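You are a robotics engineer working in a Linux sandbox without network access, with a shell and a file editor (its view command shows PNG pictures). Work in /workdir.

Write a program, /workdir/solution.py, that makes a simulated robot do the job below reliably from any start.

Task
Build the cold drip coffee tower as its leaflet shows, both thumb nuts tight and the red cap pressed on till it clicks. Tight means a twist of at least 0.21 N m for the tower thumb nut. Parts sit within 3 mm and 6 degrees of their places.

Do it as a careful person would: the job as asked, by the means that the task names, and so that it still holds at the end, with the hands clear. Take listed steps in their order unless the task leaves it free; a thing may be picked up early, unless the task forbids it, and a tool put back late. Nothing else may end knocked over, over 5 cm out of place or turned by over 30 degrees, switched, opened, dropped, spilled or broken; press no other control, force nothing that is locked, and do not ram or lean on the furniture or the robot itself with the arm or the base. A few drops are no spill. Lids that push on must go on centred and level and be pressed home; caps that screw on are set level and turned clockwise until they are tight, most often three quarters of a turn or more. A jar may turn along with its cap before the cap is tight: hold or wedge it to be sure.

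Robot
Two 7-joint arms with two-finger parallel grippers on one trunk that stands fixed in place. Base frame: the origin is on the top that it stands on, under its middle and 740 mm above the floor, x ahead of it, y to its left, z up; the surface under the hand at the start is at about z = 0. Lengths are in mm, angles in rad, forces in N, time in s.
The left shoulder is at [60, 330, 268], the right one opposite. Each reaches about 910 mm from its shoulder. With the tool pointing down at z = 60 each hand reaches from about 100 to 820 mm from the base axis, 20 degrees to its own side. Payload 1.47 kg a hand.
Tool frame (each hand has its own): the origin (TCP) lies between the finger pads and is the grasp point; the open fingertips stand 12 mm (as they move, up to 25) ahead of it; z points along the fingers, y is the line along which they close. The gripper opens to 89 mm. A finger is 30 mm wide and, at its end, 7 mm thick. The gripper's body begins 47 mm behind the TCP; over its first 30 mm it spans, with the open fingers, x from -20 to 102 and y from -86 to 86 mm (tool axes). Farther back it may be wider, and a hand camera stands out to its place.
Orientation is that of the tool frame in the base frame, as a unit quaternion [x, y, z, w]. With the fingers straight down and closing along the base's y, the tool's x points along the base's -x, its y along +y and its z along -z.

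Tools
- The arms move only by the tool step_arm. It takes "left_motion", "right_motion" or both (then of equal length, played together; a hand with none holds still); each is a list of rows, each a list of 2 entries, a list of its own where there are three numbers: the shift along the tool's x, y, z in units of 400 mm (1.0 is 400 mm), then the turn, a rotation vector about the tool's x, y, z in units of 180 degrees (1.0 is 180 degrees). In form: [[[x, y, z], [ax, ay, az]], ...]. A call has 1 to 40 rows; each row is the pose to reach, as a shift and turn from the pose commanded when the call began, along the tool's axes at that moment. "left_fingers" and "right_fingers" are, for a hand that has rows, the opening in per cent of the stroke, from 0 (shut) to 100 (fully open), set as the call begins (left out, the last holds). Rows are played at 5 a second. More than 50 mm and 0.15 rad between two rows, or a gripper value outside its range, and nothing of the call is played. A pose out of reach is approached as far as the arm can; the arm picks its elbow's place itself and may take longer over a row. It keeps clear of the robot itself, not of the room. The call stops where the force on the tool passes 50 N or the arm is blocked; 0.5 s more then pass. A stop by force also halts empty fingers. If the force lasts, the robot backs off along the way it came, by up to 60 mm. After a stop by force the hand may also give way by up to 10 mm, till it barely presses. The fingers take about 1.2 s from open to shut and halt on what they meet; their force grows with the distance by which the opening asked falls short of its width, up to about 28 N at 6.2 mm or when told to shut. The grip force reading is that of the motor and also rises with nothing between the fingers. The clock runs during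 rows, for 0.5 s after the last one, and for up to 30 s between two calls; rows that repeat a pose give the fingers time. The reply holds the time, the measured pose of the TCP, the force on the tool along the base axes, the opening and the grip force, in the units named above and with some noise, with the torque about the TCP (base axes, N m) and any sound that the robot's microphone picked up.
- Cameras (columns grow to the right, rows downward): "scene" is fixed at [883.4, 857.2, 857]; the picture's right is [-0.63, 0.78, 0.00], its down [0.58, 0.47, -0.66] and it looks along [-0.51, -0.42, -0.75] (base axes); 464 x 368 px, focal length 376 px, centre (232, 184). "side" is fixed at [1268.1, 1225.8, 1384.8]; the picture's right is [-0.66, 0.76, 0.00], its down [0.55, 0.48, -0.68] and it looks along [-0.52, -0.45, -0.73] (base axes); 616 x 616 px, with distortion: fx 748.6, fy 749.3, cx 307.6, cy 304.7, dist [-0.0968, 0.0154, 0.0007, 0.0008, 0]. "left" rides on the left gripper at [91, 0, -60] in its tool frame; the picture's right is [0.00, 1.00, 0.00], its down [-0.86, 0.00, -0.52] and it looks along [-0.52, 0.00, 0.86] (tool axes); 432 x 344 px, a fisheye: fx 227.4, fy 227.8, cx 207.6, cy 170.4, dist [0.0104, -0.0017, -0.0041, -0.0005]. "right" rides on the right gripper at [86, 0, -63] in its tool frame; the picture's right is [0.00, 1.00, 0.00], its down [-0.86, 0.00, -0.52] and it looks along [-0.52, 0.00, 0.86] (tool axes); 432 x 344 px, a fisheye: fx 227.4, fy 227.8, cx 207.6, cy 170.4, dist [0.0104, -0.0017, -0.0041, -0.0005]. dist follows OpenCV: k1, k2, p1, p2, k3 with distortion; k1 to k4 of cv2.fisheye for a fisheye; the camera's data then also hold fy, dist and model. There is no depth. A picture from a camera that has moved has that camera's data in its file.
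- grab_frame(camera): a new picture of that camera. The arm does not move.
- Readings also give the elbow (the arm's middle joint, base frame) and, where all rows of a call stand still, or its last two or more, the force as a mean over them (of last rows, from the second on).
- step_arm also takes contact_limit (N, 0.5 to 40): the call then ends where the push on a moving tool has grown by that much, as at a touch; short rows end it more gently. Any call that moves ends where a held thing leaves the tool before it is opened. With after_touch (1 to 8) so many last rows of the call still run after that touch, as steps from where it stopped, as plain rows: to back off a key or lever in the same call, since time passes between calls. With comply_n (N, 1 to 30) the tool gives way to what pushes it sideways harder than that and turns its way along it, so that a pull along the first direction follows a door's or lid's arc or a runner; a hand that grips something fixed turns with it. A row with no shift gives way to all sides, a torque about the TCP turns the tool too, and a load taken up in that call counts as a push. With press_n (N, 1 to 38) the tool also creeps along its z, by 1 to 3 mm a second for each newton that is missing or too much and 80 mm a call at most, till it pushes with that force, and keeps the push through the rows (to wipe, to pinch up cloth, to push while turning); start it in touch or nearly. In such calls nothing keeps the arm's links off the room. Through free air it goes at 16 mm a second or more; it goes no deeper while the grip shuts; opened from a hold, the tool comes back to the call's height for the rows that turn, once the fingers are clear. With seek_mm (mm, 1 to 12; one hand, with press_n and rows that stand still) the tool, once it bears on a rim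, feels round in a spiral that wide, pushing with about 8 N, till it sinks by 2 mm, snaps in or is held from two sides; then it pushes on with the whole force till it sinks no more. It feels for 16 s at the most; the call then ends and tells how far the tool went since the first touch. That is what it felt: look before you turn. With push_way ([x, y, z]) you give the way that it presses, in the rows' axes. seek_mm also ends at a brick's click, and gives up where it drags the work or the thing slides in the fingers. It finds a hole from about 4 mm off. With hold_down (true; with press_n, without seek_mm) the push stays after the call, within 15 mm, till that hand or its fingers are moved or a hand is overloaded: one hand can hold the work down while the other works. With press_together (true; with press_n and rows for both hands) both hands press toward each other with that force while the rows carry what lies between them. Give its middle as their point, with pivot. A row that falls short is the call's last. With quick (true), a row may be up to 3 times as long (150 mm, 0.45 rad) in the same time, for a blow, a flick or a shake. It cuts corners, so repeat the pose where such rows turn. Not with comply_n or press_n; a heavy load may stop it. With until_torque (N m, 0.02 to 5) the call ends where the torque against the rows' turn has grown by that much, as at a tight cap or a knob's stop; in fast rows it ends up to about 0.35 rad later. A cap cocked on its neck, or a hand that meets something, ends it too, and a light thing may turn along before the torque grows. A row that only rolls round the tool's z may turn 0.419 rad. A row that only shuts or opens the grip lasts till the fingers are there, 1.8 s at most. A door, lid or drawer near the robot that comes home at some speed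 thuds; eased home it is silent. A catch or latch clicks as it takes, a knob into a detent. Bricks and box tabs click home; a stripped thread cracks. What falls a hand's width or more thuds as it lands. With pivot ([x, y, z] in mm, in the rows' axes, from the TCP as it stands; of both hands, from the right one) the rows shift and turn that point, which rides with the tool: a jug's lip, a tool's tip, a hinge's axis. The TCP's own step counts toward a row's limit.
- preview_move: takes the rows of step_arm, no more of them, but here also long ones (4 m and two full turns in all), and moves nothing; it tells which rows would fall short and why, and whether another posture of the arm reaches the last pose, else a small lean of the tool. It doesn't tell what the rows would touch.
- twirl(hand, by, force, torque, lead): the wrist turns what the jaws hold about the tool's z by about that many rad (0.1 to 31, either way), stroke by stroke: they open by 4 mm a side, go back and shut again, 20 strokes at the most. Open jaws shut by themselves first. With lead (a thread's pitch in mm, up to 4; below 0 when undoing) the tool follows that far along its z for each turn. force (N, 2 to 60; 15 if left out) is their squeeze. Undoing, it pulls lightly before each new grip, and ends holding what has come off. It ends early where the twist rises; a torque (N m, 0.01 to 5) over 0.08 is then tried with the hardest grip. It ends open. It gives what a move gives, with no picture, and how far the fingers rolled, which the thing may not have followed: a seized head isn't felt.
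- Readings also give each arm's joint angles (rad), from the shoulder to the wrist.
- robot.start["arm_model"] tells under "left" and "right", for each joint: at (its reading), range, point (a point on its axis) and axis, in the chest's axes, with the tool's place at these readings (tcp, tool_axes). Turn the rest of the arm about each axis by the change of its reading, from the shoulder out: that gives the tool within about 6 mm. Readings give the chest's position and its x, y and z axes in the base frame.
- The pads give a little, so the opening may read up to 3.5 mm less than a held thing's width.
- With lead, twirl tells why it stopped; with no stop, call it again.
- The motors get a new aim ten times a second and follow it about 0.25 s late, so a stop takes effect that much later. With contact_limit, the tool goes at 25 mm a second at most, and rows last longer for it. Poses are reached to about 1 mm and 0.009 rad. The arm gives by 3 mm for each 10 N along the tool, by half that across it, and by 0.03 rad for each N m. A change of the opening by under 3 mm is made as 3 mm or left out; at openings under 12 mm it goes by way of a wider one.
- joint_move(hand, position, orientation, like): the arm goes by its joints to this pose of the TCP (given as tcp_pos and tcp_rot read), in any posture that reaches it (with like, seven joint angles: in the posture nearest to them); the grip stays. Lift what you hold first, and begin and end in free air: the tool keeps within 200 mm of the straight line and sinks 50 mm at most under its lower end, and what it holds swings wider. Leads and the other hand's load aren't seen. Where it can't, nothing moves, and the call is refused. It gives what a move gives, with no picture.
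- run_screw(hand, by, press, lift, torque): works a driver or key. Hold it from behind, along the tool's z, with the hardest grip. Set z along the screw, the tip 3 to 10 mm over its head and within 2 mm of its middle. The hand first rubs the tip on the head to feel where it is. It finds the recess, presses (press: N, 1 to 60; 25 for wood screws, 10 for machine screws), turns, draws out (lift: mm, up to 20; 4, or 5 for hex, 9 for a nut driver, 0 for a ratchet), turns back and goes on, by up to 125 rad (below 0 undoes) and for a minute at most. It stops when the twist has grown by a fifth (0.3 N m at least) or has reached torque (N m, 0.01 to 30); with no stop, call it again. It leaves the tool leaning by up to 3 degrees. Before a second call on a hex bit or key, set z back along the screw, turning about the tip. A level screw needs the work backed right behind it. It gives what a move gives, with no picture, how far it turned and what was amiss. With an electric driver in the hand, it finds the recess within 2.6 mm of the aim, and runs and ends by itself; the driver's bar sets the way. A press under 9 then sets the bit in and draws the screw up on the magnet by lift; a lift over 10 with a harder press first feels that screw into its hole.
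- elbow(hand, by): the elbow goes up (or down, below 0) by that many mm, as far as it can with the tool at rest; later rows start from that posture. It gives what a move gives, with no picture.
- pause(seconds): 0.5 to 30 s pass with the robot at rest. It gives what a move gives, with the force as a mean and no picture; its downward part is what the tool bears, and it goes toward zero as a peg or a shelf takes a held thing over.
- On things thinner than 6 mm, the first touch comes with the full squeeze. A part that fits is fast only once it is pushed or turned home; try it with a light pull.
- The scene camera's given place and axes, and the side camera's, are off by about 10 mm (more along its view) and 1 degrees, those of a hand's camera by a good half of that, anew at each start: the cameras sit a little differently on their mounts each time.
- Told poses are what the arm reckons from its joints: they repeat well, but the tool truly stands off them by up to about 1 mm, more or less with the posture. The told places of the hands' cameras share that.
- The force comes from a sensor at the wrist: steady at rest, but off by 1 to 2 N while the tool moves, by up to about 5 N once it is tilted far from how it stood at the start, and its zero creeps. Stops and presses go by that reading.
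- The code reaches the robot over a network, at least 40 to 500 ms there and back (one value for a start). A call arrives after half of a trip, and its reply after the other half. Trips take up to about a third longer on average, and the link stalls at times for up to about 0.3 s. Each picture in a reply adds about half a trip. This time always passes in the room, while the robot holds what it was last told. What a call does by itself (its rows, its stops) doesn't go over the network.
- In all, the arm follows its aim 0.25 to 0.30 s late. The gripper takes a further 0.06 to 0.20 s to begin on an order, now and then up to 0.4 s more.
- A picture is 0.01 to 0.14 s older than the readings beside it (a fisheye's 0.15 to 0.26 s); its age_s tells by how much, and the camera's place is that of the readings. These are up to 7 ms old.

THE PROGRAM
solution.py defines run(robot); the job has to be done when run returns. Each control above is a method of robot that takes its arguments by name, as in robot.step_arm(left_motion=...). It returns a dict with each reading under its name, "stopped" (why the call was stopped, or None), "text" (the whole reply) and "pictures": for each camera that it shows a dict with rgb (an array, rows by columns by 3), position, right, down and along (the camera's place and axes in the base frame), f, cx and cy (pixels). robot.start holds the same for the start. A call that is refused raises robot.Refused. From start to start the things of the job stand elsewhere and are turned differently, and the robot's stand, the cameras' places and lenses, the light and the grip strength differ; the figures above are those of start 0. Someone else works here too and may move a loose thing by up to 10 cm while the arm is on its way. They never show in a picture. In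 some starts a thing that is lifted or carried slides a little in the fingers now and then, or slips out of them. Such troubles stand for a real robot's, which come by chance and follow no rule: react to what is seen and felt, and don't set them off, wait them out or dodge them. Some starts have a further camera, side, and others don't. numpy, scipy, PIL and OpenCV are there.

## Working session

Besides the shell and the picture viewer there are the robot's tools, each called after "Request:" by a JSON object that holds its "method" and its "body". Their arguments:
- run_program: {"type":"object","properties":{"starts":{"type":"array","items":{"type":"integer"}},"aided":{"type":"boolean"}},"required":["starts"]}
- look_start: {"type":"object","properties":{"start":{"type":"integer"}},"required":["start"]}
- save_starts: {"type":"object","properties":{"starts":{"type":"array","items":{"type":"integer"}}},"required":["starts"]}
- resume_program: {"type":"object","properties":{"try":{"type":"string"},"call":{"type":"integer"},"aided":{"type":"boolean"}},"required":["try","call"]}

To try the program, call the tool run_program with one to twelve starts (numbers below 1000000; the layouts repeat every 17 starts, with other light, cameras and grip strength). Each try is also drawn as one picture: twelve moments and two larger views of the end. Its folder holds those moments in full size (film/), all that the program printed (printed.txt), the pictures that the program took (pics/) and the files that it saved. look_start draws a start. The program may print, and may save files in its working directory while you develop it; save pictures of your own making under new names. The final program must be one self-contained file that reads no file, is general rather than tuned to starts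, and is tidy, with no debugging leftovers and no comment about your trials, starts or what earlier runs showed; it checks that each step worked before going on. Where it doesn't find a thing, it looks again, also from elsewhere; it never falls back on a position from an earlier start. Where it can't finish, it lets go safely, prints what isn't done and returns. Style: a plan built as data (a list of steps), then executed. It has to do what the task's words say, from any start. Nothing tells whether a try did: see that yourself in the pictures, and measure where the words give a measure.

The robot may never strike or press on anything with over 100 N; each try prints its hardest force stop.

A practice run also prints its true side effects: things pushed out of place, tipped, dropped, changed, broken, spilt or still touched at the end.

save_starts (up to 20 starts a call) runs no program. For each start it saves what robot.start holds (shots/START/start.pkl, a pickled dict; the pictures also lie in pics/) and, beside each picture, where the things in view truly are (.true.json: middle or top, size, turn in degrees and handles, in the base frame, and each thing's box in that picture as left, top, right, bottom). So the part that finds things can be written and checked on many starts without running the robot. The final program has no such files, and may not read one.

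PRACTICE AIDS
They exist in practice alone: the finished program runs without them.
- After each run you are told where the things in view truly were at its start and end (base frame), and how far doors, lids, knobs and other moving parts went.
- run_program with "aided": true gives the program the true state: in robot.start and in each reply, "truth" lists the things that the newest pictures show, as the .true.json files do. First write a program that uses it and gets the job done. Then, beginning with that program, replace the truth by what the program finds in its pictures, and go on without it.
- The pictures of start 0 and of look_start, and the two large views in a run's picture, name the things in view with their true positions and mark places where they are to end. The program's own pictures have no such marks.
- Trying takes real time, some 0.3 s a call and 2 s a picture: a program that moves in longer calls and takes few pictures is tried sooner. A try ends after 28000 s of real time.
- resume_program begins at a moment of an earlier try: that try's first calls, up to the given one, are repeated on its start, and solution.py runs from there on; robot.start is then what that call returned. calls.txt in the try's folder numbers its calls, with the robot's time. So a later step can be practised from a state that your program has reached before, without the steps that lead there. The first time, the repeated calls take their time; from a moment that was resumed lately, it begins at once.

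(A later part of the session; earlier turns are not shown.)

```bash
cd /workdir/dev/src && cat 00_head.py 10_kin.py 20_shapes.py
```

```text
"""Builds the cold drip coffee tower of the leaflet with a two-armed robot.

Lengths are in mm, angles in rad, forces in N; places are in the base frame unless said otherwise.
"""
import copy
import functools
import itertools
from dataclasses import dataclass, field, replace

import cv2
import numpy as np
from scipy.spatial.transform import Rotation

HANDS = ("left", "right")
UP = np.array([0.0, 0.0, 1.0])


class Trouble(Exception):
    """A step did not go as planned."""


# ---------------------------------------------------------------- geometry

def unit(v):
    return v / np.maximum(np.linalg.norm(v, axis=-1, keepdims=True), 1e-12)


def wrap(angle, period=2 * np.pi):
    return (angle + period / 2) % period - period / 2


def heading(angle):
    return np.array([np.cos(angle), np.sin(angle), 0.0])


def turn(vector):
    return Rotation.from_rotvec(vector).as_matrix()


def turn_of(matrix):
    return Rotation.from_matrix(matrix).as_rotvec()


def spin(axis, angles):
    """Rotation matrices about one axis for an array of angles."""
    k = np.cross(np.eye(3), axis)
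    angles = np.asarray(angles, float)[..., None, None]
    return np.eye(3) + np.sin(angles) * k + (1 - np.cos(angles)) * (k @ k)


def angle_about(axis, a, b):
    """The angle that turns a into b about axis."""
    along = (a * axis).sum(-1) * (b * axis).sum(-1)
    return np.arctan2((np.cross(a, b) * axis).sum(-1), (a * b).sum(-1) - along)


@dataclass(frozen=True)
class Pose:
    p: np.ndarray
    R: np.ndarray = field(default_factory=lambda: np.eye(3))

    def __matmul__(self, other):
        return Pose(self.p + self.R @ other.p, self.R @ other.R)

    def __call__(self, points):
        return np.asarray(points) @ self.R.T + self.p

    def inv(self):
        return Pose(-self.R.T @ self.p, self.R.T)

    def shifted(self, by):
        return Pose(self.p + by, self.R)

    def raised(self, dz):
        return self.shifted(dz * UP)

    def toward(self, other, share):
        return Pose(self.p + share * (other.p - self.p), self.R @ turn(share * turn_of(self.R.T @ other.R)))

    @property
    def yaw(self):
        return np.arctan2(self.R[1, 0], self.R[0, 0])

    @property
    def tilt(self):
        return np.arccos(np.clip(self.R[2, 2], -1, 1))


ORIGIN = Pose(np.zeros(3))


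def upright(x, y, z=0.0, yaw=0.0):
    return Pose(np.array([x, y, z], float), spin(UP, yaw))


def fingers_down(yaw, pitch=0.0):
    """Tool axes with the camera's side toward yaw, pitched about the closing line."""
    return spin(UP, yaw) @ np.diag([1.0, -1.0, -1.0]) @ spin(np.array([0.0, 1.0, 0.0]), pitch)


# ---------------------------------------------------------------- the robot's shape

WIDEST = 88.8
SWIVELS = np.array([0, .1, -.1, .22, -.22, .36, -.36, .52, -.52, .72, -.72, .95, -.95, 1.2, -1.2, 1.5, -1.5])

# Balls (x, y, z, radius) that cover the left arm's links, from the shoulder, with all joints at zero.
LINK_BALLS = {
    0: [(0, 0, -55, 50), (0, 8, 0, 54)],
    1: [(0, -72, 0, 54), (0, -82, 55, 48), (0, -72, 112, 52), (0, -12, 125, 56), (0, 0, 190, 48)],
    2: [(8, -5, 235, 50), (30, -15, 270, 52), (52, -22, 293, 52)],
    3: [(52, 55, 293, 50), (17, 60, 330, 48), (-15, 45, 375, 50), (-25, 5, 411, 48), (-25, 0, 456, 42)],
    4: [(-25, 5, 501, 44), (-25, 38, 541, 44), (-25, 60, 586, 38), (-25, 55, 635, 42)],
    5: [(-25, -5, 635, 46), (-62, 0, 640, 46), (-101, 0, 650, 48), (-101, 0, 701, 42)],
}


def fingertip(opening):
    """How far the fingertips stand ahead of the TCP at this opening."""
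    return np.sqrt(55.0 ** 2 - (opening / 2 - 8.94) ** 2) - 30.04


def finger_balls(opening):
    tip, half = fingertip(opening), opening / 2
    knuckle = np.array([np.interp(opening, [0, 25, 62, 89], v) for v in ([47, 59, 74, 83], [-42, -45, -56, -68])])
    root = np.array([half + 13, tip - 45])
    balls = [(x, half + 3.5, tip - dz, 3.5) for x in (-12.5, -4, 4, 12.5) for dz in (3.5, 9)]
    balls += [(x, half + 6.5, tip - dz, 6.5) for x in (-9.5, 0, 9.5) for dz in (17, 28, 39)]
    balls += [(0, *(root + share * (knuckle - root)), 10) for share in (0.2, 0.6, 1)]
    return np.array([(x, side * y, z, r) for x, y, z, r in balls for side in (-1, 1)])


PALM_BALLS = np.array(
    [(x, side * y, z, r) for side in (-1, 1) for x, y, z, r in
     [(-13, 44, -55, 8), (21, 44, -55, 8), (4, 28, -71, 25), (2, 22, -100, 32), (0, 12, -130, 39), (0, 12, -160, 40)]]
    + [(4, 0, -71, 25), (-45, 0, -92, 22), (-45, 0, -111, 22),
       (45, 0, -118, 9), (58, 0, -110, 9), (71, 0, -101, 9), (92, 0, -80, 27)], float)


def hand_balls(opening):
    return np.vstack([finger_balls(opening), PALM_BALLS])


class Chain:
    """Kinematics of one arm, with the three shoulder axes meeting in a point."""

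    def __init__(self, model, chest):
        points, axes = np.array(model["point"]), unit(np.array(model["axis"]))
        tool = Pose(np.array(model["tcp"]), Rotation.from_matrix(np.array(model["tool_axes"]).T).as_matrix())
        for j in range(6, -1, -1):
            back = spin(axes[j], -model["at"][j])
            undo = Pose(points[j] - back @ points[j], back)
            points[j + 1:], axes[j + 1:], tool = undo(points[j + 1:]), axes[j + 1:] @ back.T, undo @ tool
        self.points, self.axes, self.tool = chest(points), axes @ chest.R.T, chest @ tool
        self.low, self.high = np.array(model["range"]).T
        self.shoulder, self.elbow, self.wrist = self.points[[1, 3, 5]]
        mirror = [1, np.sign(self.shoulder[1]), 1, 1]
        self.links = {j: np.array(b) * mirror + [*self.shoulder, 0] for j, b in LINK_BALLS.items()}

    def frames(self, q):
        """Rotation and shift of every link and of the tool, for rows of joint angles."""
        R, t, out = np.eye(3)[None], np.zeros((1, 3)), []
        for j in range(7):
            step = spin(self.axes[j], q[:, j])
            t = t + (R @ (self.points[j] - step @ self.points[j])[..., None])[..., 0]
            R = R @ step
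            out.append((R, t))
        return out + [(R @ self.tool.R, t + R @ self.tool.p)]

    def pose(self, q):
        R, t = self.frames(np.asarray(q, float)[None])[-1]
        return Pose(t[0], R[0])

    def balls(self, q, hand):
        """Balls of the links and balls of the hand (given in tool axes), for rows of joint angles."""
        frames = self.frames(q)

        def carried(balls, R, t):
            centres = balls[:, :3] @ R.transpose(0, 2, 1) + t[:, None]
            return np.concatenate([centres, np.broadcast_to(balls[:, 3:], (*centres.shape[:2], 1))], 2)

        return np.concatenate([carried(b, *frames[j]) for j, b in self.links.items()], 1), carried(hand, *frames[-1])

    def solve(self, pose, swivels=SWIVELS):
        """Elbow-up postures for a tool pose and, for each, how far its wrist is swung out of the arm's plane."""
        a, rest = self.axes, self.tool.inv()
        whole = pose @ rest
        roll = whole.R @ a[6]
        inward = (self.shoulder - pose.p) * [1, 1, 0]
        inward -= UP * (inward @ roll) / roll[2] if abs(roll[2]) > 0.2 else 0
        q7 = wrap(angle_about(roll, inward, whole.R @ (self.wrist - self.points[6])) + swivels)
        undo = spin(a[6], -q7)
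        R6 = whole.R @ undo
        reach = whole(self.points[6] + undo @ (self.wrist - self.points[6])) - self.shoulder
        span = np.linalg.norm(reach, axis=1)

        upper, fore = self.shoulder - self.elbow, self.wrist - self.elbow
        lu, lf = np.linalg.norm(upper), np.linalg.norm(fore)
        cosine = (lu ** 2 + lf ** 2 - span ** 2) / (2 * lu * lf)
        q4 = (angle_about(a[3], fore, upper) - np.arccos(np.clip(cosine, -1, 1))) % (2 * np.pi)
        R4 = spin(a[3], q4)
        reach0, axis0 = unit(R4 @ fore - upper), R4 @ a[4]

        e1, hinge = unit(reach), R6 @ a[5]
        along, lean = (reach0 * axis0).sum(1), (hinge * e1).sum(1)
        e2 = unit(hinge - lean[:, None] * e1)
        across = -along * lean / np.sqrt(np.maximum(1 - lean ** 2, 1e-9))
        left_over = 1 - along ** 2 - across ** 2
        e3 = np.cross(e1, e2)
        e3 *= -np.sign(along * e3[:, 2])[:, None]
        axis = along[:, None] * e1 + across[:, None] * e2 + np.sqrt(np.maximum(left_over, 0))[:, None] * e3

        def triad(u, v):
            n = unit(np.cross(u, v))
            return np.stack([u, n, np.cross(u, n)], 2)

        R3 = triad(e1, axis) @ triad(reach0, axis0).transpose(0, 2, 1)
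        R56 = (R3 @ R4).transpose(0, 2, 1) @ R6
        q5 = angle_about(a[4], a[5], R56 @ a[5])
        q6 = angle_about(a[5], a[6], (spin(a[4], -q5) @ R56) @ a[6])
        q6 = wrap(q6 - (self.low[5] + self.high[5]) / 2) + (self.low[5] + self.high[5]) / 2
        postures, limb = [], R3 @ a[2]
        for side in (1, -1):
            q2 = side * np.arccos(np.clip(limb @ a[2], -1, 1))
            R2 = spin(a[1], q2)
            q1 = angle_about(a[0], R2 @ a[2], limb)
            q3 = angle_about(a[2], a[1], (spin(a[0], q1) @ R2).transpose(0, 2, 1) @ R3 @ a[1])
            postures.append(np.stack([q1, q2, q3, q4, q5, q6, q7], 1))
        q = np.vstack(postures)
        fine = np.tile((np.abs(cosine) < 1) & (left_over > 0), 2) & (self.slack(q) > 0)
        return q[fine], np.tile(swivels, 2)[fine]

    def slack(self, q):
        """The least distance of a joint from the ends of its range."""
        return np.minimum(q - self.low, self.high - q).min(-1)

    def follow(self, q, poses):
        """The postures that small least joint motions give along a run of tool poses."""
        q, out = np.array(q, float), []
        for pose in poses:
            for _ in range(3):
                frames = self.frames(q[None])
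                R, t = frames[-1][0][0], frames[-1][1][0]
                axes = np.array([frames[j][0][0] @ self.axes[j] for j in range(7)])
                points = np.array([frames[j][0][0] @ self.points[j] + frames[j][1][0] for j in range(7)])
                jacobian = np.vstack([np.cross(axes, t - points).T / 300, axes.T])
                miss = np.r_[(pose.p - t) / 300, turn_of(pose.R @ R.T)]
                q = q + jacobian.T @ np.linalg.solve(jacobian @ jacobian.T + 1e-4 * np.eye(6), miss)
            if np.linalg.norm(miss) > 0.003:
                return None
            out.append(q)
        return np.array(out)


# ---------------------------------------------------------------- the parts' shapes

POST = 70.0
CREASE, OUTLINE, BAND = 0, 1, 2


@dataclass
class Shape:
    """Solids that hide things and the edges that show in a picture, in a part's own axes."""
    tubes: list = field(default_factory=list)     # x, bottom, top, bore radius, outer radius
    boxes: list = field(default_factory=list)     # low corner, high corner
    rims: list = field(default_factory=list)      # x, height, radius, +1 outer or -1 inner, +1 top or -1 bottom
    flanks: list = field(default_factory=list)    # x, bottom, top, bottom radius, top radius
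    lines: list = field(default_factory=list)     # from, to, outward normal, +1 top or -1 bottom
    bands: list = field(default_factory=list)     # height, radius of a thin white ring

    def __add__(self, other):
        return Shape(*(a + b for a, b in zip(vars(self).values(), vars(other).values())))


def lathe(*steps, x=0.0):
    """A turned part from its steps, lowest first: bottom, top, bottom radius, top radius, bore radius."""
    shape = Shape()
    for k, (z0, z1, r0, r1, bore) in enumerate(steps):
        below, above = steps[k - 1] if k else None, steps[k + 1] if k + 1 < len(steps) else None
        cuts = np.linspace(0, 1, 2 if r0 == r1 else 5)
        for a, b in zip(cuts, cuts[1:]):
            shape.tubes.append((x, z0 + a * (z1 - z0), z0 + b * (z1 - z0), bore, min(r0 + s * (r1 - r0) for s in (a, b))))
        shape.flanks.append((x, z0, z1, r0, r1))
        if below is None or below[3] < r0:
            shape.rims.append((x, z0, r0, 1, -1))
        if above is None or above[2] < r1 or (r0 == r1 and above[3] < r1):
            shape.rims.append((x, z1, r1, 1, 1))
        if bore and (above is None or above[4] > bore):
            shape.rims.append((x, z1, bore, -1, 1))
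        if bore and below is None:
            shape.rims.append((x, z0, bore, -1, -1))
    return shape


def slab(x0, x1, half, z0, z1, ends=True):
    shape = Shape(boxes=[((x0, -half, z0), (x1, half, z1))])
    for z, face in ((z0, -1), (z1, 1)):
        shape.lines += [((x0, s * half, z), (x1, s * half, z), (0, s, 0), face) for s in (-1, 1)]
        if ends:
            shape.lines += [((x, -half, z), (x, half, z), (s, 0, 0), face) for x, s in ((x0, -1), (x1, 1))]
    return shape


def post(x):
    return lathe((19, 107, 7.9, 7.9, 0), (107, 212.5, 3.85, 3.85, 0), x=x)


def shelf_arm(side):
    x0, x1 = sorted((side * 34, side * 60))
    return lathe((0, 11.7, 14, 14, 4.7), x=side * POST) + slab(x0, x1, 11, 0, 11.7, ends=False)


SHAPES = {
    "base": slab(-100, 100, 55.1, 0.5, 18.6) + lathe((19, 24.2, 34.1, 34.1, 30.05)) + post(-POST) + post(POST),
    "posts": lathe((160, 212.5, 3.85, 3.85, 0), x=-POST) + lathe((160, 212.5, 3.85, 3.85, 0), x=POST),
    "shelf": lathe((0, 11.7, 37, 37, 25.2)) + shelf_arm(-1) + shelf_arm(1),
    "carafe": lathe((0, 44, 29, 29, 0), (44, 57, 29, 23, 0), (57, 63, 23, 23, 0), (63, 66, 24.5, 24.5, 22))
    + Shape(bands=[(z, 29.1) for z in (13, 25.3, 37.5)]),
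    "cup": lathe((0, 6, 24.2, 24.2, 0), (6, 26, 24.2, 24.2, 21), (26, 29.3, 29.2, 29.2, 21), (29.3, 54, 24.2, 24.2, 21)),
    "sieve": lathe((0, 4, 19.7, 19.7, 0), (4, 50, 3.8, 3.8, 0), (50, 64, 5.6, 5.6, 0)),
    "spreader": lathe((0, 5, 19, 19, 8.4), (5, 8.6, 26, 26, 8.4), (8.6, 15, 26, 26, 25.7)),
    "sleeve": lathe((0, 2.5, 11, 11, 4.7), (2.5, 63.5, 8.1, 8.1, 4.7), (63.5, 66, 11, 11, 4.7)),
    "nut": lathe((0, 5.7, 8, 8, 4.2), (5.7, 15, 15.1, 15.1, 4.2)),
    "jar": lathe((0, 3, 24.3, 24.3, 0), (3, 7, 24.3, 24.3, 15), (7, 18, 24.3, 24.3, 20), (18, 68, 29.2, 29.2, 26.2))
    + Shape(bands=[(z, 29.3) for z in (32, 44, 56)]),
    "valve": lathe((0, 6, 13.8, 13.8, 0), (6, 18, 13.8, 3.9, 0), (18, 80, 3.9, 3.9, 0), (80, 88, 2.1, 2.1, 0)),
    "lid": lathe((0, 7, 24.5, 24.5, 5.2), (7, 16, 29, 29, 5.2)),
    "cap": lathe((0, 15.3, 10.7, 10.7, 0)),
    "leaflet": Shape(boxes=[((-210, 0.48 * z - 96, z), (210, 96 - 0.2 * z, z + 26.5)) for z in np.arange(10) * 26.5]),
}


# Edges of the wide-open fingers that stand out against the table in their own camera's picture.
FINGER_EDGES = Shape(lines=[
    (np.multiply(a, [1, side, 1]), np.multiply(b, [1, side, 1]), np.zeros(3), -1) for side in (-1, 1) for a, b in
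    [((15, 46.6, 10.6), (15, 49.6, 10.6)), ((-11, 44.95, 10.6), (11, 44.95, 10.6)),
     ((-14.55, 44.9, 7), (-14.55, 44.9, -22)), ((8.4, 58.5, -3), (8.4, 58.5, -18))]])


def hand_shape(opening):
    """What of the hand stands in its camera's way, a little enlarged."""
    tip, half = fingertip(opening), opening / 2
    boxes = [((-40, -60, -120), (33, 60, -45))]
    for side in (-1, 1):
        for inner, outer, z0, z1, x in ((-0.5, 9, tip - 12, tip + 1.5, 17), (-0.5, 15, tip - 42, tip - 10, 17.5),
                                        (1, 30, tip - 60, tip - 34, 17), (10, 56, -75, tip - 44, 12)):
            y0, y1 = sorted((side * (half + inner), side * (half + outer)))
            boxes.append(((-x, y0, z0), (x, y1, z1)))
    return Shape(boxes=boxes)


def blocked(shape, points, eye):
    """Which of the points (in the shape's axes) the shape hides from the eye."""
    ray = unit(eye - points)
    ray = np.where(np.abs(ray) < 1e-6, 1e-6, ray)
    reach = np.linalg.norm(eye - points, axis=1)[:, None]
    hidden = np.zeros(len(points), bool)
    if shape.tubes:
        x, z0, z1, bore, outer = np.array(shape.tubes).T
        ends = [(z - points[:, 2:]) / ray[:, 2:] for z in (z0 + 0.15, z1 - 0.15)]
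        t0, t1 = np.maximum(np.minimum(*ends), 0), np.minimum(np.maximum(*ends), reach)
        px, py, dx, dy = points[:, :1] - x, points[:, 1:2], ray[:, :1], ray[:, 1:2]
        nearest = np.clip(-(px * dx + py * dy) / (dx ** 2 + dy ** 2), t0, t1)
        near, a, b = (np.hypot(px + t * dx, py + t * dy) for t in (nearest, t0, t1))
        hidden |= ((t0 < t1) & (near < outer - 0.15) & (np.maximum(a, b) > bore + 0.15 * (bore > 0))).any(1)
    for low, high in shape.boxes:
        ends = [(corner - points) / ray for corner in (np.add(low, 0.15), np.subtract(high, 0.15))]
        hidden |= np.maximum(np.minimum(*ends).max(1), 0) < np.minimum(np.maximum(*ends).min(1), reach[:, 0])
    return hidden


def edge_points(shape, eye, spacing):
    """Points on a shape's edges: place, direction, edge number and sort (CREASE, OUTLINE or BAND)."""
    found = []

    def add(points, along, sort):
        found.append((points, np.broadcast_to(along, points.shape), np.full(len(points), len(found)),
                      np.broadcast_to(sort, len(points)).astype(int)))

    def circle(radius):
        angles = np.linspace(0, 2 * np.pi, max(12, int(2 * np.pi * radius / spacing)), endpoint=False)
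        return np.stack([np.cos(angles), np.sin(angles), 0 * angles], 1)

    def stretch(a, b):
        count = max(1, int(np.linalg.norm(b - a) / spacing))
        return a + (np.arange(count)[:, None] + 0.5) / count * (b - a), unit(b - a)

    for x, z, radius, outer, face in shape.rims:
        radial = circle(radius)
        points = [x, 0, z] + radius * radial
        add(points, np.cross(UP, radial), (outer * (radial * (eye - points)).sum(1) > 0) != (face * (eye[2] - z) > 0))
    for z, radius in shape.bands:
        radial = circle(radius)
        radial = radial[(unit(eye - z * UP - radius * radial) * radial).sum(1) > 0.25]
        add(z * UP + radius * radial, np.cross(UP, radial), BAND)
    for x, z0, z1, r0, r1 in shape.flanks:
        off = eye - [x, 0, z0]
        cosine = (r0 + (r1 - r0) / (z1 - z0) * off[2]) / max(np.hypot(*off[:2]), 1e-6)
        for side in (-1, 1):
            radial = heading(np.arctan2(off[1], off[0]) + side * np.arccos(np.clip(cosine, -1, 1)))
            points, along = stretch([x, 0, z0] + r0 * radial, [x, 0, z1] + r1 * radial)
            add(points if abs(cosine) < 0.95 else points[:0], along, OUTLINE)
    for a, b, normal, face in shape.lines:
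        points, along = stretch(np.array(a, float), np.array(b, float))
        add(points, along, (np.dot(normal, eye - a) > 0) != (face * (eye[2] - a[2]) > 0))
    points, along, number, sort = (np.concatenate(column) for column in zip(*found))
    keep = np.ones(len(points), bool)
    for low, high in shape.boxes:
        keep &= ~((points > np.add(low, [0.3, 0.3, -0.1])) & (points < np.subtract(high, [0.3, 0.3, -0.1]))).all(1) \
            | (points[:, 2] > high[2] + 0.1)
    return points[keep], along[keep], number[keep], sort[keep]
```

```bash
cd /workdir/dev/src && cat 30_see.py 35_find.py 40_space.py
```

```text
# ---------------------------------------------------------------- pictures and edge fitting

@dataclass(eq=False)
class Thing:
    kind: str
    pose: Pose

    @property
    def shape(self):
        return SHAPES[self.kind]


@dataclass(eq=False)
class Mount:
    """How a camera sits on its hand, as told and as found, and the colour that it gives the table top."""
    told: Pose
    pose: Pose
    paint: np.ndarray = None


def told_pose(picture):
    axes = np.stack([picture[key] for key in ("right", "down", "along")], 1)
    return Pose(np.array(picture["position"], float), Rotation.from_matrix(axes).as_matrix())


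class View:
    """A picture; pose is that of the hand that carries the camera, and opening that of its fingers."""

    def __init__(self, picture, mount, pose=ORIGIN, opening=None):
        self.mount, self.pose, self.opening = mount, pose, opening
        self.lens = {key: value for key, value in picture.items() if key != "rgb"}
        self.rgb = np.asarray(picture["rgb"], np.float32)
        self.size = np.array(self.rgb.shape[1::-1])
        mix = np.array([[0.33, 1.1, 0.7], [0.45, -1.1, 0.7], [0.22, 0.0, -1.4]], np.float32)
        self.tones = cv2.GaussianBlur(self.rgb @ mix / np.percentile(self.rgb, 70), (0, 0), 0.6)

    @property
    def camera(self):
        return self.pose @ self.mount.pose

    def project(self, points):
        x, y, z = np.moveaxis(self.camera.inv()(points), -1, 0)
        lens, k = self.lens, self.lens.get("dist", np.zeros(5))
        if lens.get("model") == "fisheye":
            r = np.hypot(x, y) + 1e-9
            theta = np.arctan2(r, z)
            scale = theta * np.polyval([*k[3::-1], 1], theta ** 2) / r
            u, v = x * scale, y * scale
            wild = theta > 1.06
        else:
            x, y = x / np.maximum(z, 1), y / np.maximum(z, 1)
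            r2 = x ** 2 + y ** 2
            scale = np.polyval([k[4], k[1], k[0], 1], r2)
            u = x * scale + 2 * k[2] * x * y + k[3] * (r2 + 2 * x ** 2)
            v = y * scale + 2 * k[3] * x * y + k[2] * (r2 + 2 * y ** 2)
            wild = r2 > 2.5
        return np.stack([lens["f"] * u + lens["cx"] + 1e4 * wild, lens.get("fy", lens["f"]) * v + lens["cy"]], -1)

    def inside(self, pixels, border=2):
        return ((pixels >= border) & (pixels <= self.size - 1 - border)).all(-1)

    def hidden(self, points, things):
        eye = self.camera.p
        solids = [(thing.shape, thing.pose) for thing in things]
        if self.opening is not None:
            solids.append((hand_shape(self.opening), self.pose))
        hidden = np.zeros(len(points), bool)
        for shape, pose in solids:
            back = pose.inv()
            hidden |= blocked(shape, back(points), back(eye))
        return hidden


def sample(image, pixels, smooth=cv2.INTER_LINEAR):
    flat = pixels.reshape(-1, 2).astype(np.float32)
    padded = np.resize(flat, (len(flat) // 1024 + 1, 1024, 2))
    values = cv2.remap(image, padded, None, smooth, borderMode=cv2.BORDER_REPLICATE)
    return values.reshape(-1, *image.shape[2:])[:len(flat)].reshape(*pixels.shape[:-1], *image.shape[2:])


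@dataclass
class Edges:
    """The visible edge points of one thing in one view, and where the picture shows them."""
    view: View
    thing: Thing
    points: np.ndarray
    normals: np.ndarray
    numbers: np.ndarray
    sorts: np.ndarray
    found: np.ndarray = None
    weights: np.ndarray = None

    def pixels(self, shift=0.0):
        return self.view.project(self.thing.pose(self.points) + shift)

    def contrast(self, pixels):
        def tones(across):
            return sample(self.view.tones, pixels + across * self.normals)

        step = np.linalg.norm(tones(0.7) - tones(-0.7), axis=-1)
        if not (self.sorts == BAND).any():
            return step
        ridge = 2 * tones(0)[..., 0] - tones(1.5)[..., 0] - tones(-1.5)[..., 0]
        return np.where(self.sorts == BAND, np.maximum(ridge, 0), step)

    def search(self, span):
        """Finds, across each edge point, the nearest clear step in the picture."""
        pixels, offsets = self.pixels(), np.arange(-span - 0.5, span + 0.6, 0.5)
        steps = self.contrast(pixels + offsets[:, None, None] * self.normals)
        before, middle, after = steps[:-2], steps[1:-1], steps[2:]
        merit = middle * ((middle > before) & (middle >= after)) / (1 + (offsets[1:-1, None] / (0.6 * span)) ** 2)
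        best, each = merit.argmax(0), np.arange(len(pixels))
        before, middle, after = before[best, each], middle[best, each], after[best, each]
        offset = offsets[1:-1][best] + 0.25 * (after - before) / np.maximum(2 * middle - before - after, 1e-6)
        self.found = pixels + np.clip(offset, -span, span)[:, None] * self.normals
        self.weights = (merit[best, each] > 0) * middle ** 2 / (middle ** 2 + 0.08 ** 2) * np.where(self.sorts, 1, 0.5)
        return self

    def misses(self, shift=0.0):
        return ((self.pixels(shift) - self.found) * self.normals).sum(-1)


def edges_of(view, thing, others=(), every=2.0):
    eye = thing.pose.inv()(view.camera.p)
    points, along, numbers, sorts = edge_points(thing.shape, eye, every * np.linalg.norm(eye) / view.lens["f"])
    placed = thing.pose(points)
    pixels = view.project(placed)
    run = view.project(thing.pose(points + 0.5 * along)) - pixels
    keep = view.inside(pixels, 4)
    keep[keep] = ~view.hidden(placed[keep], [thing, *(other for other in others if other is not thing)])
    return Edges(view, thing, points[keep], unit(run[keep, ::-1] * [1, -1]), numbers[keep], sorts[keep])


def nudged(pose, step):
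    """A pose shifted along, and turned about, its own axes."""
    return pose @ Pose(np.asarray(step[:3], float), turn(step[3:]))


def adjust(edges, spreads, homes, cut):
    """One robust least-squares step. spreads: how far the pose of each thing, mount or view may stray from home."""
    slots = {key: np.arange(6 * k, 6 * k + 6) for k, key in enumerate(spreads)}
    prior = 1 / np.maximum(np.concatenate(list(spreads.values())), 1e-6) ** 2
    strays = [homes[key].inv() @ key.pose for key in spreads]
    normal, pull = np.diag(prior), prior * np.concatenate([np.r_[s.p, turn_of(s.R)] for s in strays])
    for e in edges:
        miss, placed = e.misses(), e.thing.pose(e.points)
        slope = (e.misses(0.05 * np.eye(3)[:, None]) - miss).T / 0.05
        movers = [(key, frame, sign) for key, frame, sign in
                  ((e.thing, e.thing.pose, 1), (e.view.mount, e.view.camera, -1), (e.view, e.view.pose, -1)) if key in slots]
        jacobian = np.hstack([sign * np.hstack([slope @ frame.R, np.cross(placed - frame.p, slope) @ frame.R])
                              for _, frame, sign in movers])
        slot = np.concatenate([slots[key] for key, _, _ in movers])
        weight = e.weights * np.maximum(1 - (miss / cut) ** 2, 0) ** 2 / 1.5 ** 2
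        normal[np.ix_(slot, slot)] += jacobian.T @ (weight[:, None] * jacobian)
        pull[slot] += jacobian.T @ (weight * miss)
    step = -np.linalg.solve(normal, pull)
    for key, slot in slots.items():
        key.pose = nudged(key.pose, step[slot])
    return normal


def fit(pairs, spreads, others=(), spans=(4, 2.5, 1.5, 1.5), homes=None):
    """Moves things (and camera mounts) until their edges lie on those of the pictures; pairs are (view, thing)."""
    homes = {key: key.pose for key in spreads} | (homes or {})
    for span in spans:
        edges = [e.search(span) for e in (edges_of(view, thing, others) for view, thing in pairs) if len(e.points) > 5]
        for cut in (1.5 * span, span, 0.8 * span):
            adjust(edges, spreads, homes, cut)
    return edges


def agreement(edges):
    """The share of a fitted thing's edges that the pictures bear out."""
    borne = [e.weights * np.exp(-(e.misses() / 0.8) ** 2) for e in edges]
    return sum(b.sum() for b in borne) / (sum(np.where(e.sorts, 1, 0.5).sum() for e in edges) + 5)


def finger_edges(views, blur=0.01):
    """The edges of the open fingers, on a picture made of the lightest background that the views have."""
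    rgb = cv2.GaussianBlur(np.max([view.rgb for view in views if view.opening > WIDEST - 1], 0), (0, 0), blur)
    view = View(views[0].lens | {"rgb": rgb}, views[0].mount)
    points, along, numbers, _ = edge_points(FINGER_EDGES, view.camera.p, 0.5)
    run = view.project(points + 0.5 * along) - view.project(points)
    return Edges(view, Thing("fingers", ORIGIN), points, unit(run[:, ::-1] * [1, -1]), numbers, np.full(len(points), OUTLINE))


def standing(thing, stray):
    """How far a thing that stands on the table may stray from its pose in a fit."""
    return np.array([stray, stray, 0.3, 0, 0, stray / 100 * (thing.kind in ("base", "shelf"))])


MOUNT_SPREAD = np.array([6, 6, 12, 0.012, 0.012, 0.012])


def place_camera(views):
    """Finds roughly how a camera sits on its hand, from where it shows the open fingers."""
    mount = views[0].mount
    edges = finger_edges(views, 2.5)
    across, along = np.arange(-16.0, 17, 2), np.arange(-36.0, 37, 2)
    shifts = np.array(list(itertools.product(across, across, along))) @ mount.pose.R.T
    merit = [edges.contrast(edges.pixels(-some[:, None])).sum(1) for some in np.array_split(shifts, 12)]
    mount.pose = mount.pose.shifted(shifts[np.concatenate(merit).argmax()])
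    for span in (5, 3):
        edges = [finger_edges(views).search(span)]
        for cut in (1.5 * span, span, 0.8 * span):
            adjust(edges, {mount: MOUNT_SPREAD * [1, 1, 1, 0.2, 0.2, 0.2]}, {mount: mount.told}, cut)


def calibrate(views, things, spans=(4, 2.5, 1.5, 1.5)):
    """Refines a camera's mount and the things' places together, from the open fingers and from several sides."""
    mount = views[0].mount
    spreads = {thing: standing(thing, 30) for thing in things} | {view: np.repeat([0.4, 0.0012], 3) for view in views}
    homes = {key: key.pose for key in spreads} | {mount: mount.told}
    for span in spans:
        edges = [edges_of(view, thing, things) for view in views for thing in things
                 if np.linalg.norm(thing.pose.p - view.camera.p) < 750]
        edges = [e.search(span) for e in edges + [finger_edges(views)] if len(e.points) > 10]
        for cut in (1.5 * span, span, 0.8 * span):
            adjust(edges, spreads | {mount: MOUNT_SPREAD}, homes, cut)


# ---------------------------------------------------------------- finding things on the table

# Lightness, warmth and greenness (logarithms, against the table top nearby): their means and their spreads.
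WOOD = [((-0.75, 0.72, -0.065), (0.17, 0.14, 0.03))]
BRASS = [((-0.35, 0.72, 0.13), (0.22, 0.1, 0.025))]
COLOURS = {
    "table": [((-0.02, 0, 0), (0.09, 0.022, 0.01))],
    "leaflet": [((0.1, 0.33, 0), (0.2, 0.06, 0.02))],
    "base": WOOD,
    "shelf": WOOD,
    "carafe": [((-0.7, 0.85, -0.06), (0.15, 0.3, 0.05)), ((-0.77, 1.22, 0.16), (0.1, 0.12, 0.05))],
    "cup": [((-0.05, 0.23, -0.01), (0.33, 0.04, 0.012))],
    "sieve": [((-0.05, 0.17, -0.02), (0.12, 0.03, 0.01))],
    "spreader": [((-1.0, 0.16, -0.02), (0.15, 0.09, 0.015))],
    "sleeve": BRASS,
    "nut": BRASS,
    "jar": [((-0.23, 0.03, 0.05), (0.16, 0.06, 0.015))],
    "valve": BRASS,
    "lid": [((-0.15, 0.82, 0.06), (0.08, 0.06, 0.02))],
    "cap": [((-0.58, 0.96, -0.38), (0.18, 0.2, 0.06))],
}
ANY_COLOUR = 0.25


def log_colours(rgb):
    r, g, b = np.moveaxis(np.log(cv2.GaussianBlur(rgb, (0, 0), 0.7) + 12), 2, 0)
    return np.stack([(r + g + b) / 3, r - b, g - (r + b) / 2], 2)


def off_hue(colours, paint):
    return np.hypot(colours[..., 1] - paint[1], 2 * (colours[..., 2] - paint[2]))


def table_paint(views):
    """The table top's colour in one camera's pictures: that of the bluest large and light patch."""
    colours = np.vstack([log_colours(view.rgb)[::3, ::3].reshape(-1, 3) for view in views])
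    colours = colours[colours[:, 0] > np.percentile(colours[:, 0], 90) - 0.6]
    paint = np.median(colours[colours[:, 1] < np.percentile(colours[:, 1], 6)], 0)
    for _ in range(6):
        paint = colours[off_hue(colours, paint) < 0.05].mean(0)
    return paint


def against_table(view):
    """A picture's colours less that of the table top nearby, which takes out light, shade and colour cast."""
    colours, paint = log_colours(view.rgb), view.mount.paint
    alike = (off_hue(colours, paint) < 0.07) & (colours[..., 0] > paint[0] - 0.8)
    alike = cv2.erode(alike.astype(np.float32), np.ones((3, 3)))[..., None]
    sums = cv2.GaussianBlur(np.dstack([colours * alike, alike]), (0, 0), 20)
    return (colours - (sums[..., :3] + 0.01 * paint) / (sums[..., 3:] + 0.01)).astype(np.float32)


def likelihood(colours, kind):
    total = 0
    for mean, spread in COLOURS[kind]:
        covariance = np.diag(np.square(spread)) + 0.28 ** 2 * np.outer(mean, mean)
        whiten = np.linalg.cholesky(np.linalg.inv(2 * covariance)).T
        off = cv2.transform(colours, np.column_stack([whiten, -whiten @ mean]))
        total += np.exp(-cv2.transform(off ** 2, np.ones((1, 3)))) / np.float32(np.linalg.det(2 * np.pi * covariance) ** 0.5)
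    return total


@functools.cache
def pieces(kind):
    """Sets of points whose convex hulls make up a shape."""
    ring = np.array([heading(a) for a in np.arange(13) * np.pi / 6])
    found = [np.array(list(itertools.product(*zip(*box)))) for box in SHAPES[kind].boxes]
    for x, z0, z1, bore, radius in SHAPES[kind].tubes:
        rings = np.array([[x, 0, z] + r * ring for z in (z0, z1) for r in (bore, radius)])
        found += [rings[:, k:k + 2].reshape(-1, 3) for k in range(12)] if kind == "shelf" and not x else [np.vstack(rings[1::2])]
    return found


class Chart:
    """Pictures laid onto a square of the table's plane, and what they tell of the things there."""

    def __init__(self, views, centre, reach, cell):
        steps = np.arange(-reach, reach, cell)
        self.views, self.cell = views, cell
        self.ground = np.stack([*np.meshgrid(centre[0] + steps, centre[1] + steps), np.zeros((len(steps),) * 2)], 2)
        self.weights, self.colours = [], []
        for view in views:
            pixels, eye = view.project(self.ground), view.camera.p
            seen = view.inside(pixels)
            seen[seen] = ~view.hidden(self.ground[seen], [])
            self.colours.append(cv2.remap(against_table(view), np.float32(pixels), None, cv2.INTER_LINEAR))
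            self.weights.append(np.float32(seen * eye[2] * (cell * view.lens["f"]) ** 2
                                           / np.linalg.norm(self.ground - eye, axis=2) ** 3))
        self.table = [likelihood(colours, "table") for colours in self.colours]
        self.bare = np.any([(weight > 0.003 * cell ** 2) & (table > 4 * ANY_COLOUR)
                            for weight, table in zip(self.weights, self.table)], 0)

    def layers(self, kind):
        """For each picture and cell, in pixels: the evidence for a kind less that for the table, that for it, and all."""
        owns = [likelihood(colours, kind) for colours in self.colours]
        return [cv2.merge([(own - table) * weight / (own + table + ANY_COLOUR), own * weight / (own + table + ANY_COLOUR), weight])
                for own, table, weight in zip(owns, self.table, self.weights)]

    def index(self, point):
        """Column and row of the cell at a point."""
        return np.round((point[..., :2] - self.ground[0, 0, :2]) / self.cell).astype(int)

    def shadow(self, view, thing, border):
        """The cells that a thing hides in a picture, as a mask, and the mask's first column and row."""
        eye, parts = view.camera.p, pieces(thing.kind)
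        corners = thing.pose(np.vstack(parts))
        cast = eye + (corners - eye) * (eye[2] / np.maximum(eye[2] - corners[:, 2:], 0.3 * eye[2]))
        low = self.index(cast.min(0)) - border
        size = self.index(cast.max(0)) + border + 1 - low
        fine = np.zeros(3 * size[::-1], np.uint8)
        cast = np.int32(3 * ((cast[:, :2] - self.ground[0, 0, :2]) / self.cell - low) + 1.5)
        for points in np.split(cast, np.cumsum([len(part) for part in parts])[:-1]):
            cv2.fillConvexPoly(fine, cv2.convexHull(points), 255)
        return cv2.resize(fine, tuple(size), interpolation=cv2.INTER_AREA) / np.float32(255), low

    def explain(self, thing):
        """Takes what a known thing hides out of further searches."""
        for view, weight in zip(self.views, self.weights):
            mask, low = self.shadow(view, thing, 2)
            weight *= 1 - window(cv2.dilate(mask, np.ones((3, 3))), -low, weight.shape)

    def match(self, thing, layers, span):
        """Slides a thing's outline over the pictures; gives its best score (1 at most) and its pose there."""
        slide, rim = round(span / self.cell), max(3, round(10 / self.cell))
        sums = np.zeros((4, 2 * slide + 1, 2 * slide + 1), np.float32)
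        for view, layer in zip(self.views, layers):
            if window(layer, self.index(thing.pose.p) - slide, sums.shape[1:])[..., 2].any():
                mask, low = self.shadow(view, thing, rim + 1)
                ring = cv2.dilate(mask, np.ones((2 * rim + 1,) * 2)) - cv2.dilate(mask, np.ones((3, 3)))
                gain, own, weight = cv2.split(window(layer, low - slide, np.add(mask.shape, 2 * slide)))
                sums += [cv2.matchTemplate(*pair, cv2.TM_CCORR)
                         for pair in ((gain, mask), (weight, mask), (own, ring), (weight, ring))]
        gain, area, spill, around = sums
        score = gain / np.maximum(area + 15, 0.6 * area.max()) - spill / (around + 1)
        best = np.unravel_index(score.argmax(), score.shape)
        return score[best], thing.pose.shifted(self.cell * np.array([best[1] - slide, best[0] - slide, 0]))

    def search(self, kind, stances, allowed, count):
        """The likeliest places of a kind among the allowed cells: (score, thing). stances: its poses at the origin."""
        layers = self.layers(kind)
        size = np.ptp(stances[0](np.vstack(pieces(kind))), axis=0)[:2].mean()
        _, own, weight = cv2.split(sum(layers))
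        own = own / (weight + 0.002 * self.cell ** 2) * allowed * cv2.dilate(np.float32(~self.bare), np.ones((3, 3)))
        near, far = (cv2.GaussianBlur(own, (0, 0), share * size / self.cell) for share in (0.25, 0.7))
        heat, span = near - far, 15 + 0.4 * size
        found = []
        while len(found) < count and heat.max() > 0.02:
            seed = self.ground[np.unravel_index(heat.argmax(), heat.shape)]
            score, pose = max((self.match(Thing(kind, stance.shifted(seed)), layers, span) for stance in stances),
                              key=lambda trial: trial[0])
            for place in (seed, pose.p):
                heat[np.linalg.norm(self.ground - place, axis=2) < 10 + 0.6 * size] = 0
            found.append((score, Thing(kind, pose)))
        return found


def window(image, low, shape):
    """A part of an image from a column and row on, with zeros where it reaches beyond the image."""
    shift = np.float32([[1, 0, -low[0]], [0, 1, -low[1]]])
    return cv2.warpAffine(image, shift, (int(shape[1]), int(shape[0])), flags=cv2.INTER_NEAREST)


def turned(period, count):
    return [upright(0, 0, 0, period * k / count) for k in range(count)]


# ---------------------------------------------------------------- free space and paths

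FAR = 60.0
LINK_MARGIN = 18.0
TRAVEL_MARGIN = 18.0
JOINT_COST = np.array([1.0, 1.2, 0.8, 0.8, 0.6, 0.6, 0.25])


def block(x, y, z0, z1, radius=0.0, half=(0.0, 0.0), yaw=0.0, skin=0.0, bore=0.0):
    """An upright box with rounded corners: a cylinder if it has no sides, a ball if it is all skin."""
    return [x, y, np.cos(yaw), np.sin(yaw), *half, radius, z0, z1, skin, radius - bore if bore else 1e4]


def ball_blocks(balls, extra=0.0):
    return [block(x, y, z, z, skin=r + extra) for x, y, z, r in balls]


def thing_balls(thing):
    """Balls that cover a part, in its own axes."""
    balls = []
    for x, z0, z1, _, radius in thing.shape.tubes:
        layers = int(np.ceil((z1 - z0) / 12))
        half = (z1 - z0) / layers / 2
        for z in z0 + half * (2 * np.arange(layers) + 1):
            if radius < 16:
                balls.append((x, 0, z, np.hypot(radius, half)))
            else:
                balls += [(*([x, 0, z] + (radius - 7) * heading(a)), 10) for a in np.arange(10) * np.pi / 5]
    return np.array(balls + [(*np.mean(box, 0), 14) for box in thing.shape.boxes])


def thing_blocks(thing):
    pose = thing.pose
    if pose.tilt > 0.1:
        balls = thing_balls(thing)
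        return ball_blocks(np.column_stack([pose(balls[:, :3]), balls[:, 3]]))
    z = pose.p[2]
    blocks = [block(*pose([x, 0, 0])[:2], z + z0, z + z1, radius, bore=bore)
              for x, z0, z1, bore, radius in thing.shape.tubes]
    return blocks + [block(*pose(np.add(low, high) / 2)[:2], z + low[2], z + high[2], 0, np.subtract(high, low)[:2] / 2,
                           pose.yaw) for low, high in thing.shape.boxes]


def distances(points, blocks):
    x, y, cos, sin, half_u, half_v, radius, z0, z1, skin, wall = blocks.T
    dx, dy, z = points[..., :1] - x, points[..., 1:2] - y, points[..., 2:3]
    u, v = np.abs(dx * cos + dy * sin) - half_u, np.abs(dy * cos - dx * sin) - half_v
    side = np.hypot(np.maximum(u, 0), np.maximum(v, 0)) + np.minimum(np.maximum(u, v), 0) - radius
    side, height = np.maximum(side, -side - wall), np.maximum(z - z1, z0 - z)
    return np.hypot(np.maximum(side, 0), np.maximum(height, 0)) + np.minimum(np.maximum(side, height), 0) - skin


def gaps(balls, blocks):
    """For each set of balls, its least distance from the blocks (FAR at most)."""
    balls, blocks = np.asarray(balls, np.float32), np.asarray(blocks, np.float32).reshape(-1, 11)
    middle = balls[..., :3].mean(-2, keepdims=True)
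    extent = (np.linalg.norm(balls[..., :3] - middle, axis=-1) + balls[..., 3]).max(-1)
    near = (distances(middle, blocks)[:, 0] < extent[:, None] + FAR).any(0)
    return (distances(balls, blocks[near]) - balls[..., 3:]).min((-2, -1), initial=FAR)


def hand_gaps(poses, balls, blocks):
    return gaps([np.column_stack([pose(balls[:, :3]), balls[:, 3]]) for pose in poses], blocks)


class Space:
    """The joint angles at which one arm, with its hand as given, is clear of the blocks and of itself."""

    def __init__(self, chain, hand, blocks, margin=TRAVEL_MARGIN):
        self.chain, self.hand, self.margin = chain, hand, margin
        x, y, z = chain.shoulder
        self.blocks = np.array(blocks)
        self.column = np.array([block(x, y, 0, 25, 66), block(x, y, 25, z, 52)])

    def spare(self, q):
        """By how many mm each posture is clear beyond the margins."""
        links, hand = self.chain.balls(np.atleast_2d(q), self.hand)
        inner, outer = links[:, :10], np.concatenate([links[:, -4:], hand[:, hand[0, :, 3] > 6]], 1)
        apart = np.linalg.norm(inner[:, :, None, :3] - outer[:, None, :, :3], axis=-1)
        own = np.minimum((apart - inner[:, :, None, 3] - outer[:, None, :, 3]).min((1, 2)), gaps(outer, self.column))
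        return np.minimum.reduce([gaps(links[:, 2:], self.blocks) - LINK_MARGIN, own - LINK_MARGIN,
                                  gaps(hand, self.blocks) - self.margin])

    def passes(self, a, b, floor=0.0):
        count = int(np.abs(b - a) @ [600, 600, 400, 500, 300, 300, 110] / 22) + 2
        q = np.linspace(a, b, count)
        return all(self.spare(q[k::4]).min(initial=0) >= floor for k in (2, 0, 1, 3))

    def path(self, start, goal, tries=500):
        """Waypoints from start to goal: two trees are grown until they meet, then corners are cut."""
        floor = min(self.spare([start, goal]).min() - 1, 0)
        if self.passes(start, goal, floor):
            return [start, goal]
        dice = np.random.default_rng(0)
        trees = [[start]], [[goal]]
        for attempt in range(tries):
            near, far = trees[attempt % 2], trees[1 - attempt % 2]
            aim = start + dice.random() * (goal - start) + dice.normal(size=7) * dice.uniform(0.2, 1.0)
            stem = min(near, key=lambda way: np.abs(way[-1] - aim) @ JOINT_COST)
            step = aim - stem[-1]
            node = stem[-1] + step * min(1, dice.uniform(0.2, 1.2) / np.linalg.norm(step))
            if self.chain.slack(node) < 0.1 or self.spare(node)[0] < 0 or not self.passes(stem[-1], node, floor):
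                continue
            near.append(stem + [node])
            other = min(far, key=lambda way: np.abs(way[-1] - node) @ JOINT_COST)
            if self.passes(node, other[-1], floor):
                way = near[-1] + other[::-1]
                return self.shortened(way[::-1] if attempt % 2 else way, floor)
        return None

    def shortened(self, way, floor):
        for _ in range(3):
            k = 1
            while k < len(way) - 1:
                before, after = way[k - 1], way[k + 1]
                if self.passes(before, after, floor):
                    del way[k]
                    continue
                nearer = (2 * way[k] + before + after) / 4
                if self.spare(nearer)[0] > 0 and self.passes(before, nearer, floor) and self.passes(nearer, after, floor):
                    way[k] = nearer
                k += 1
        return way
```

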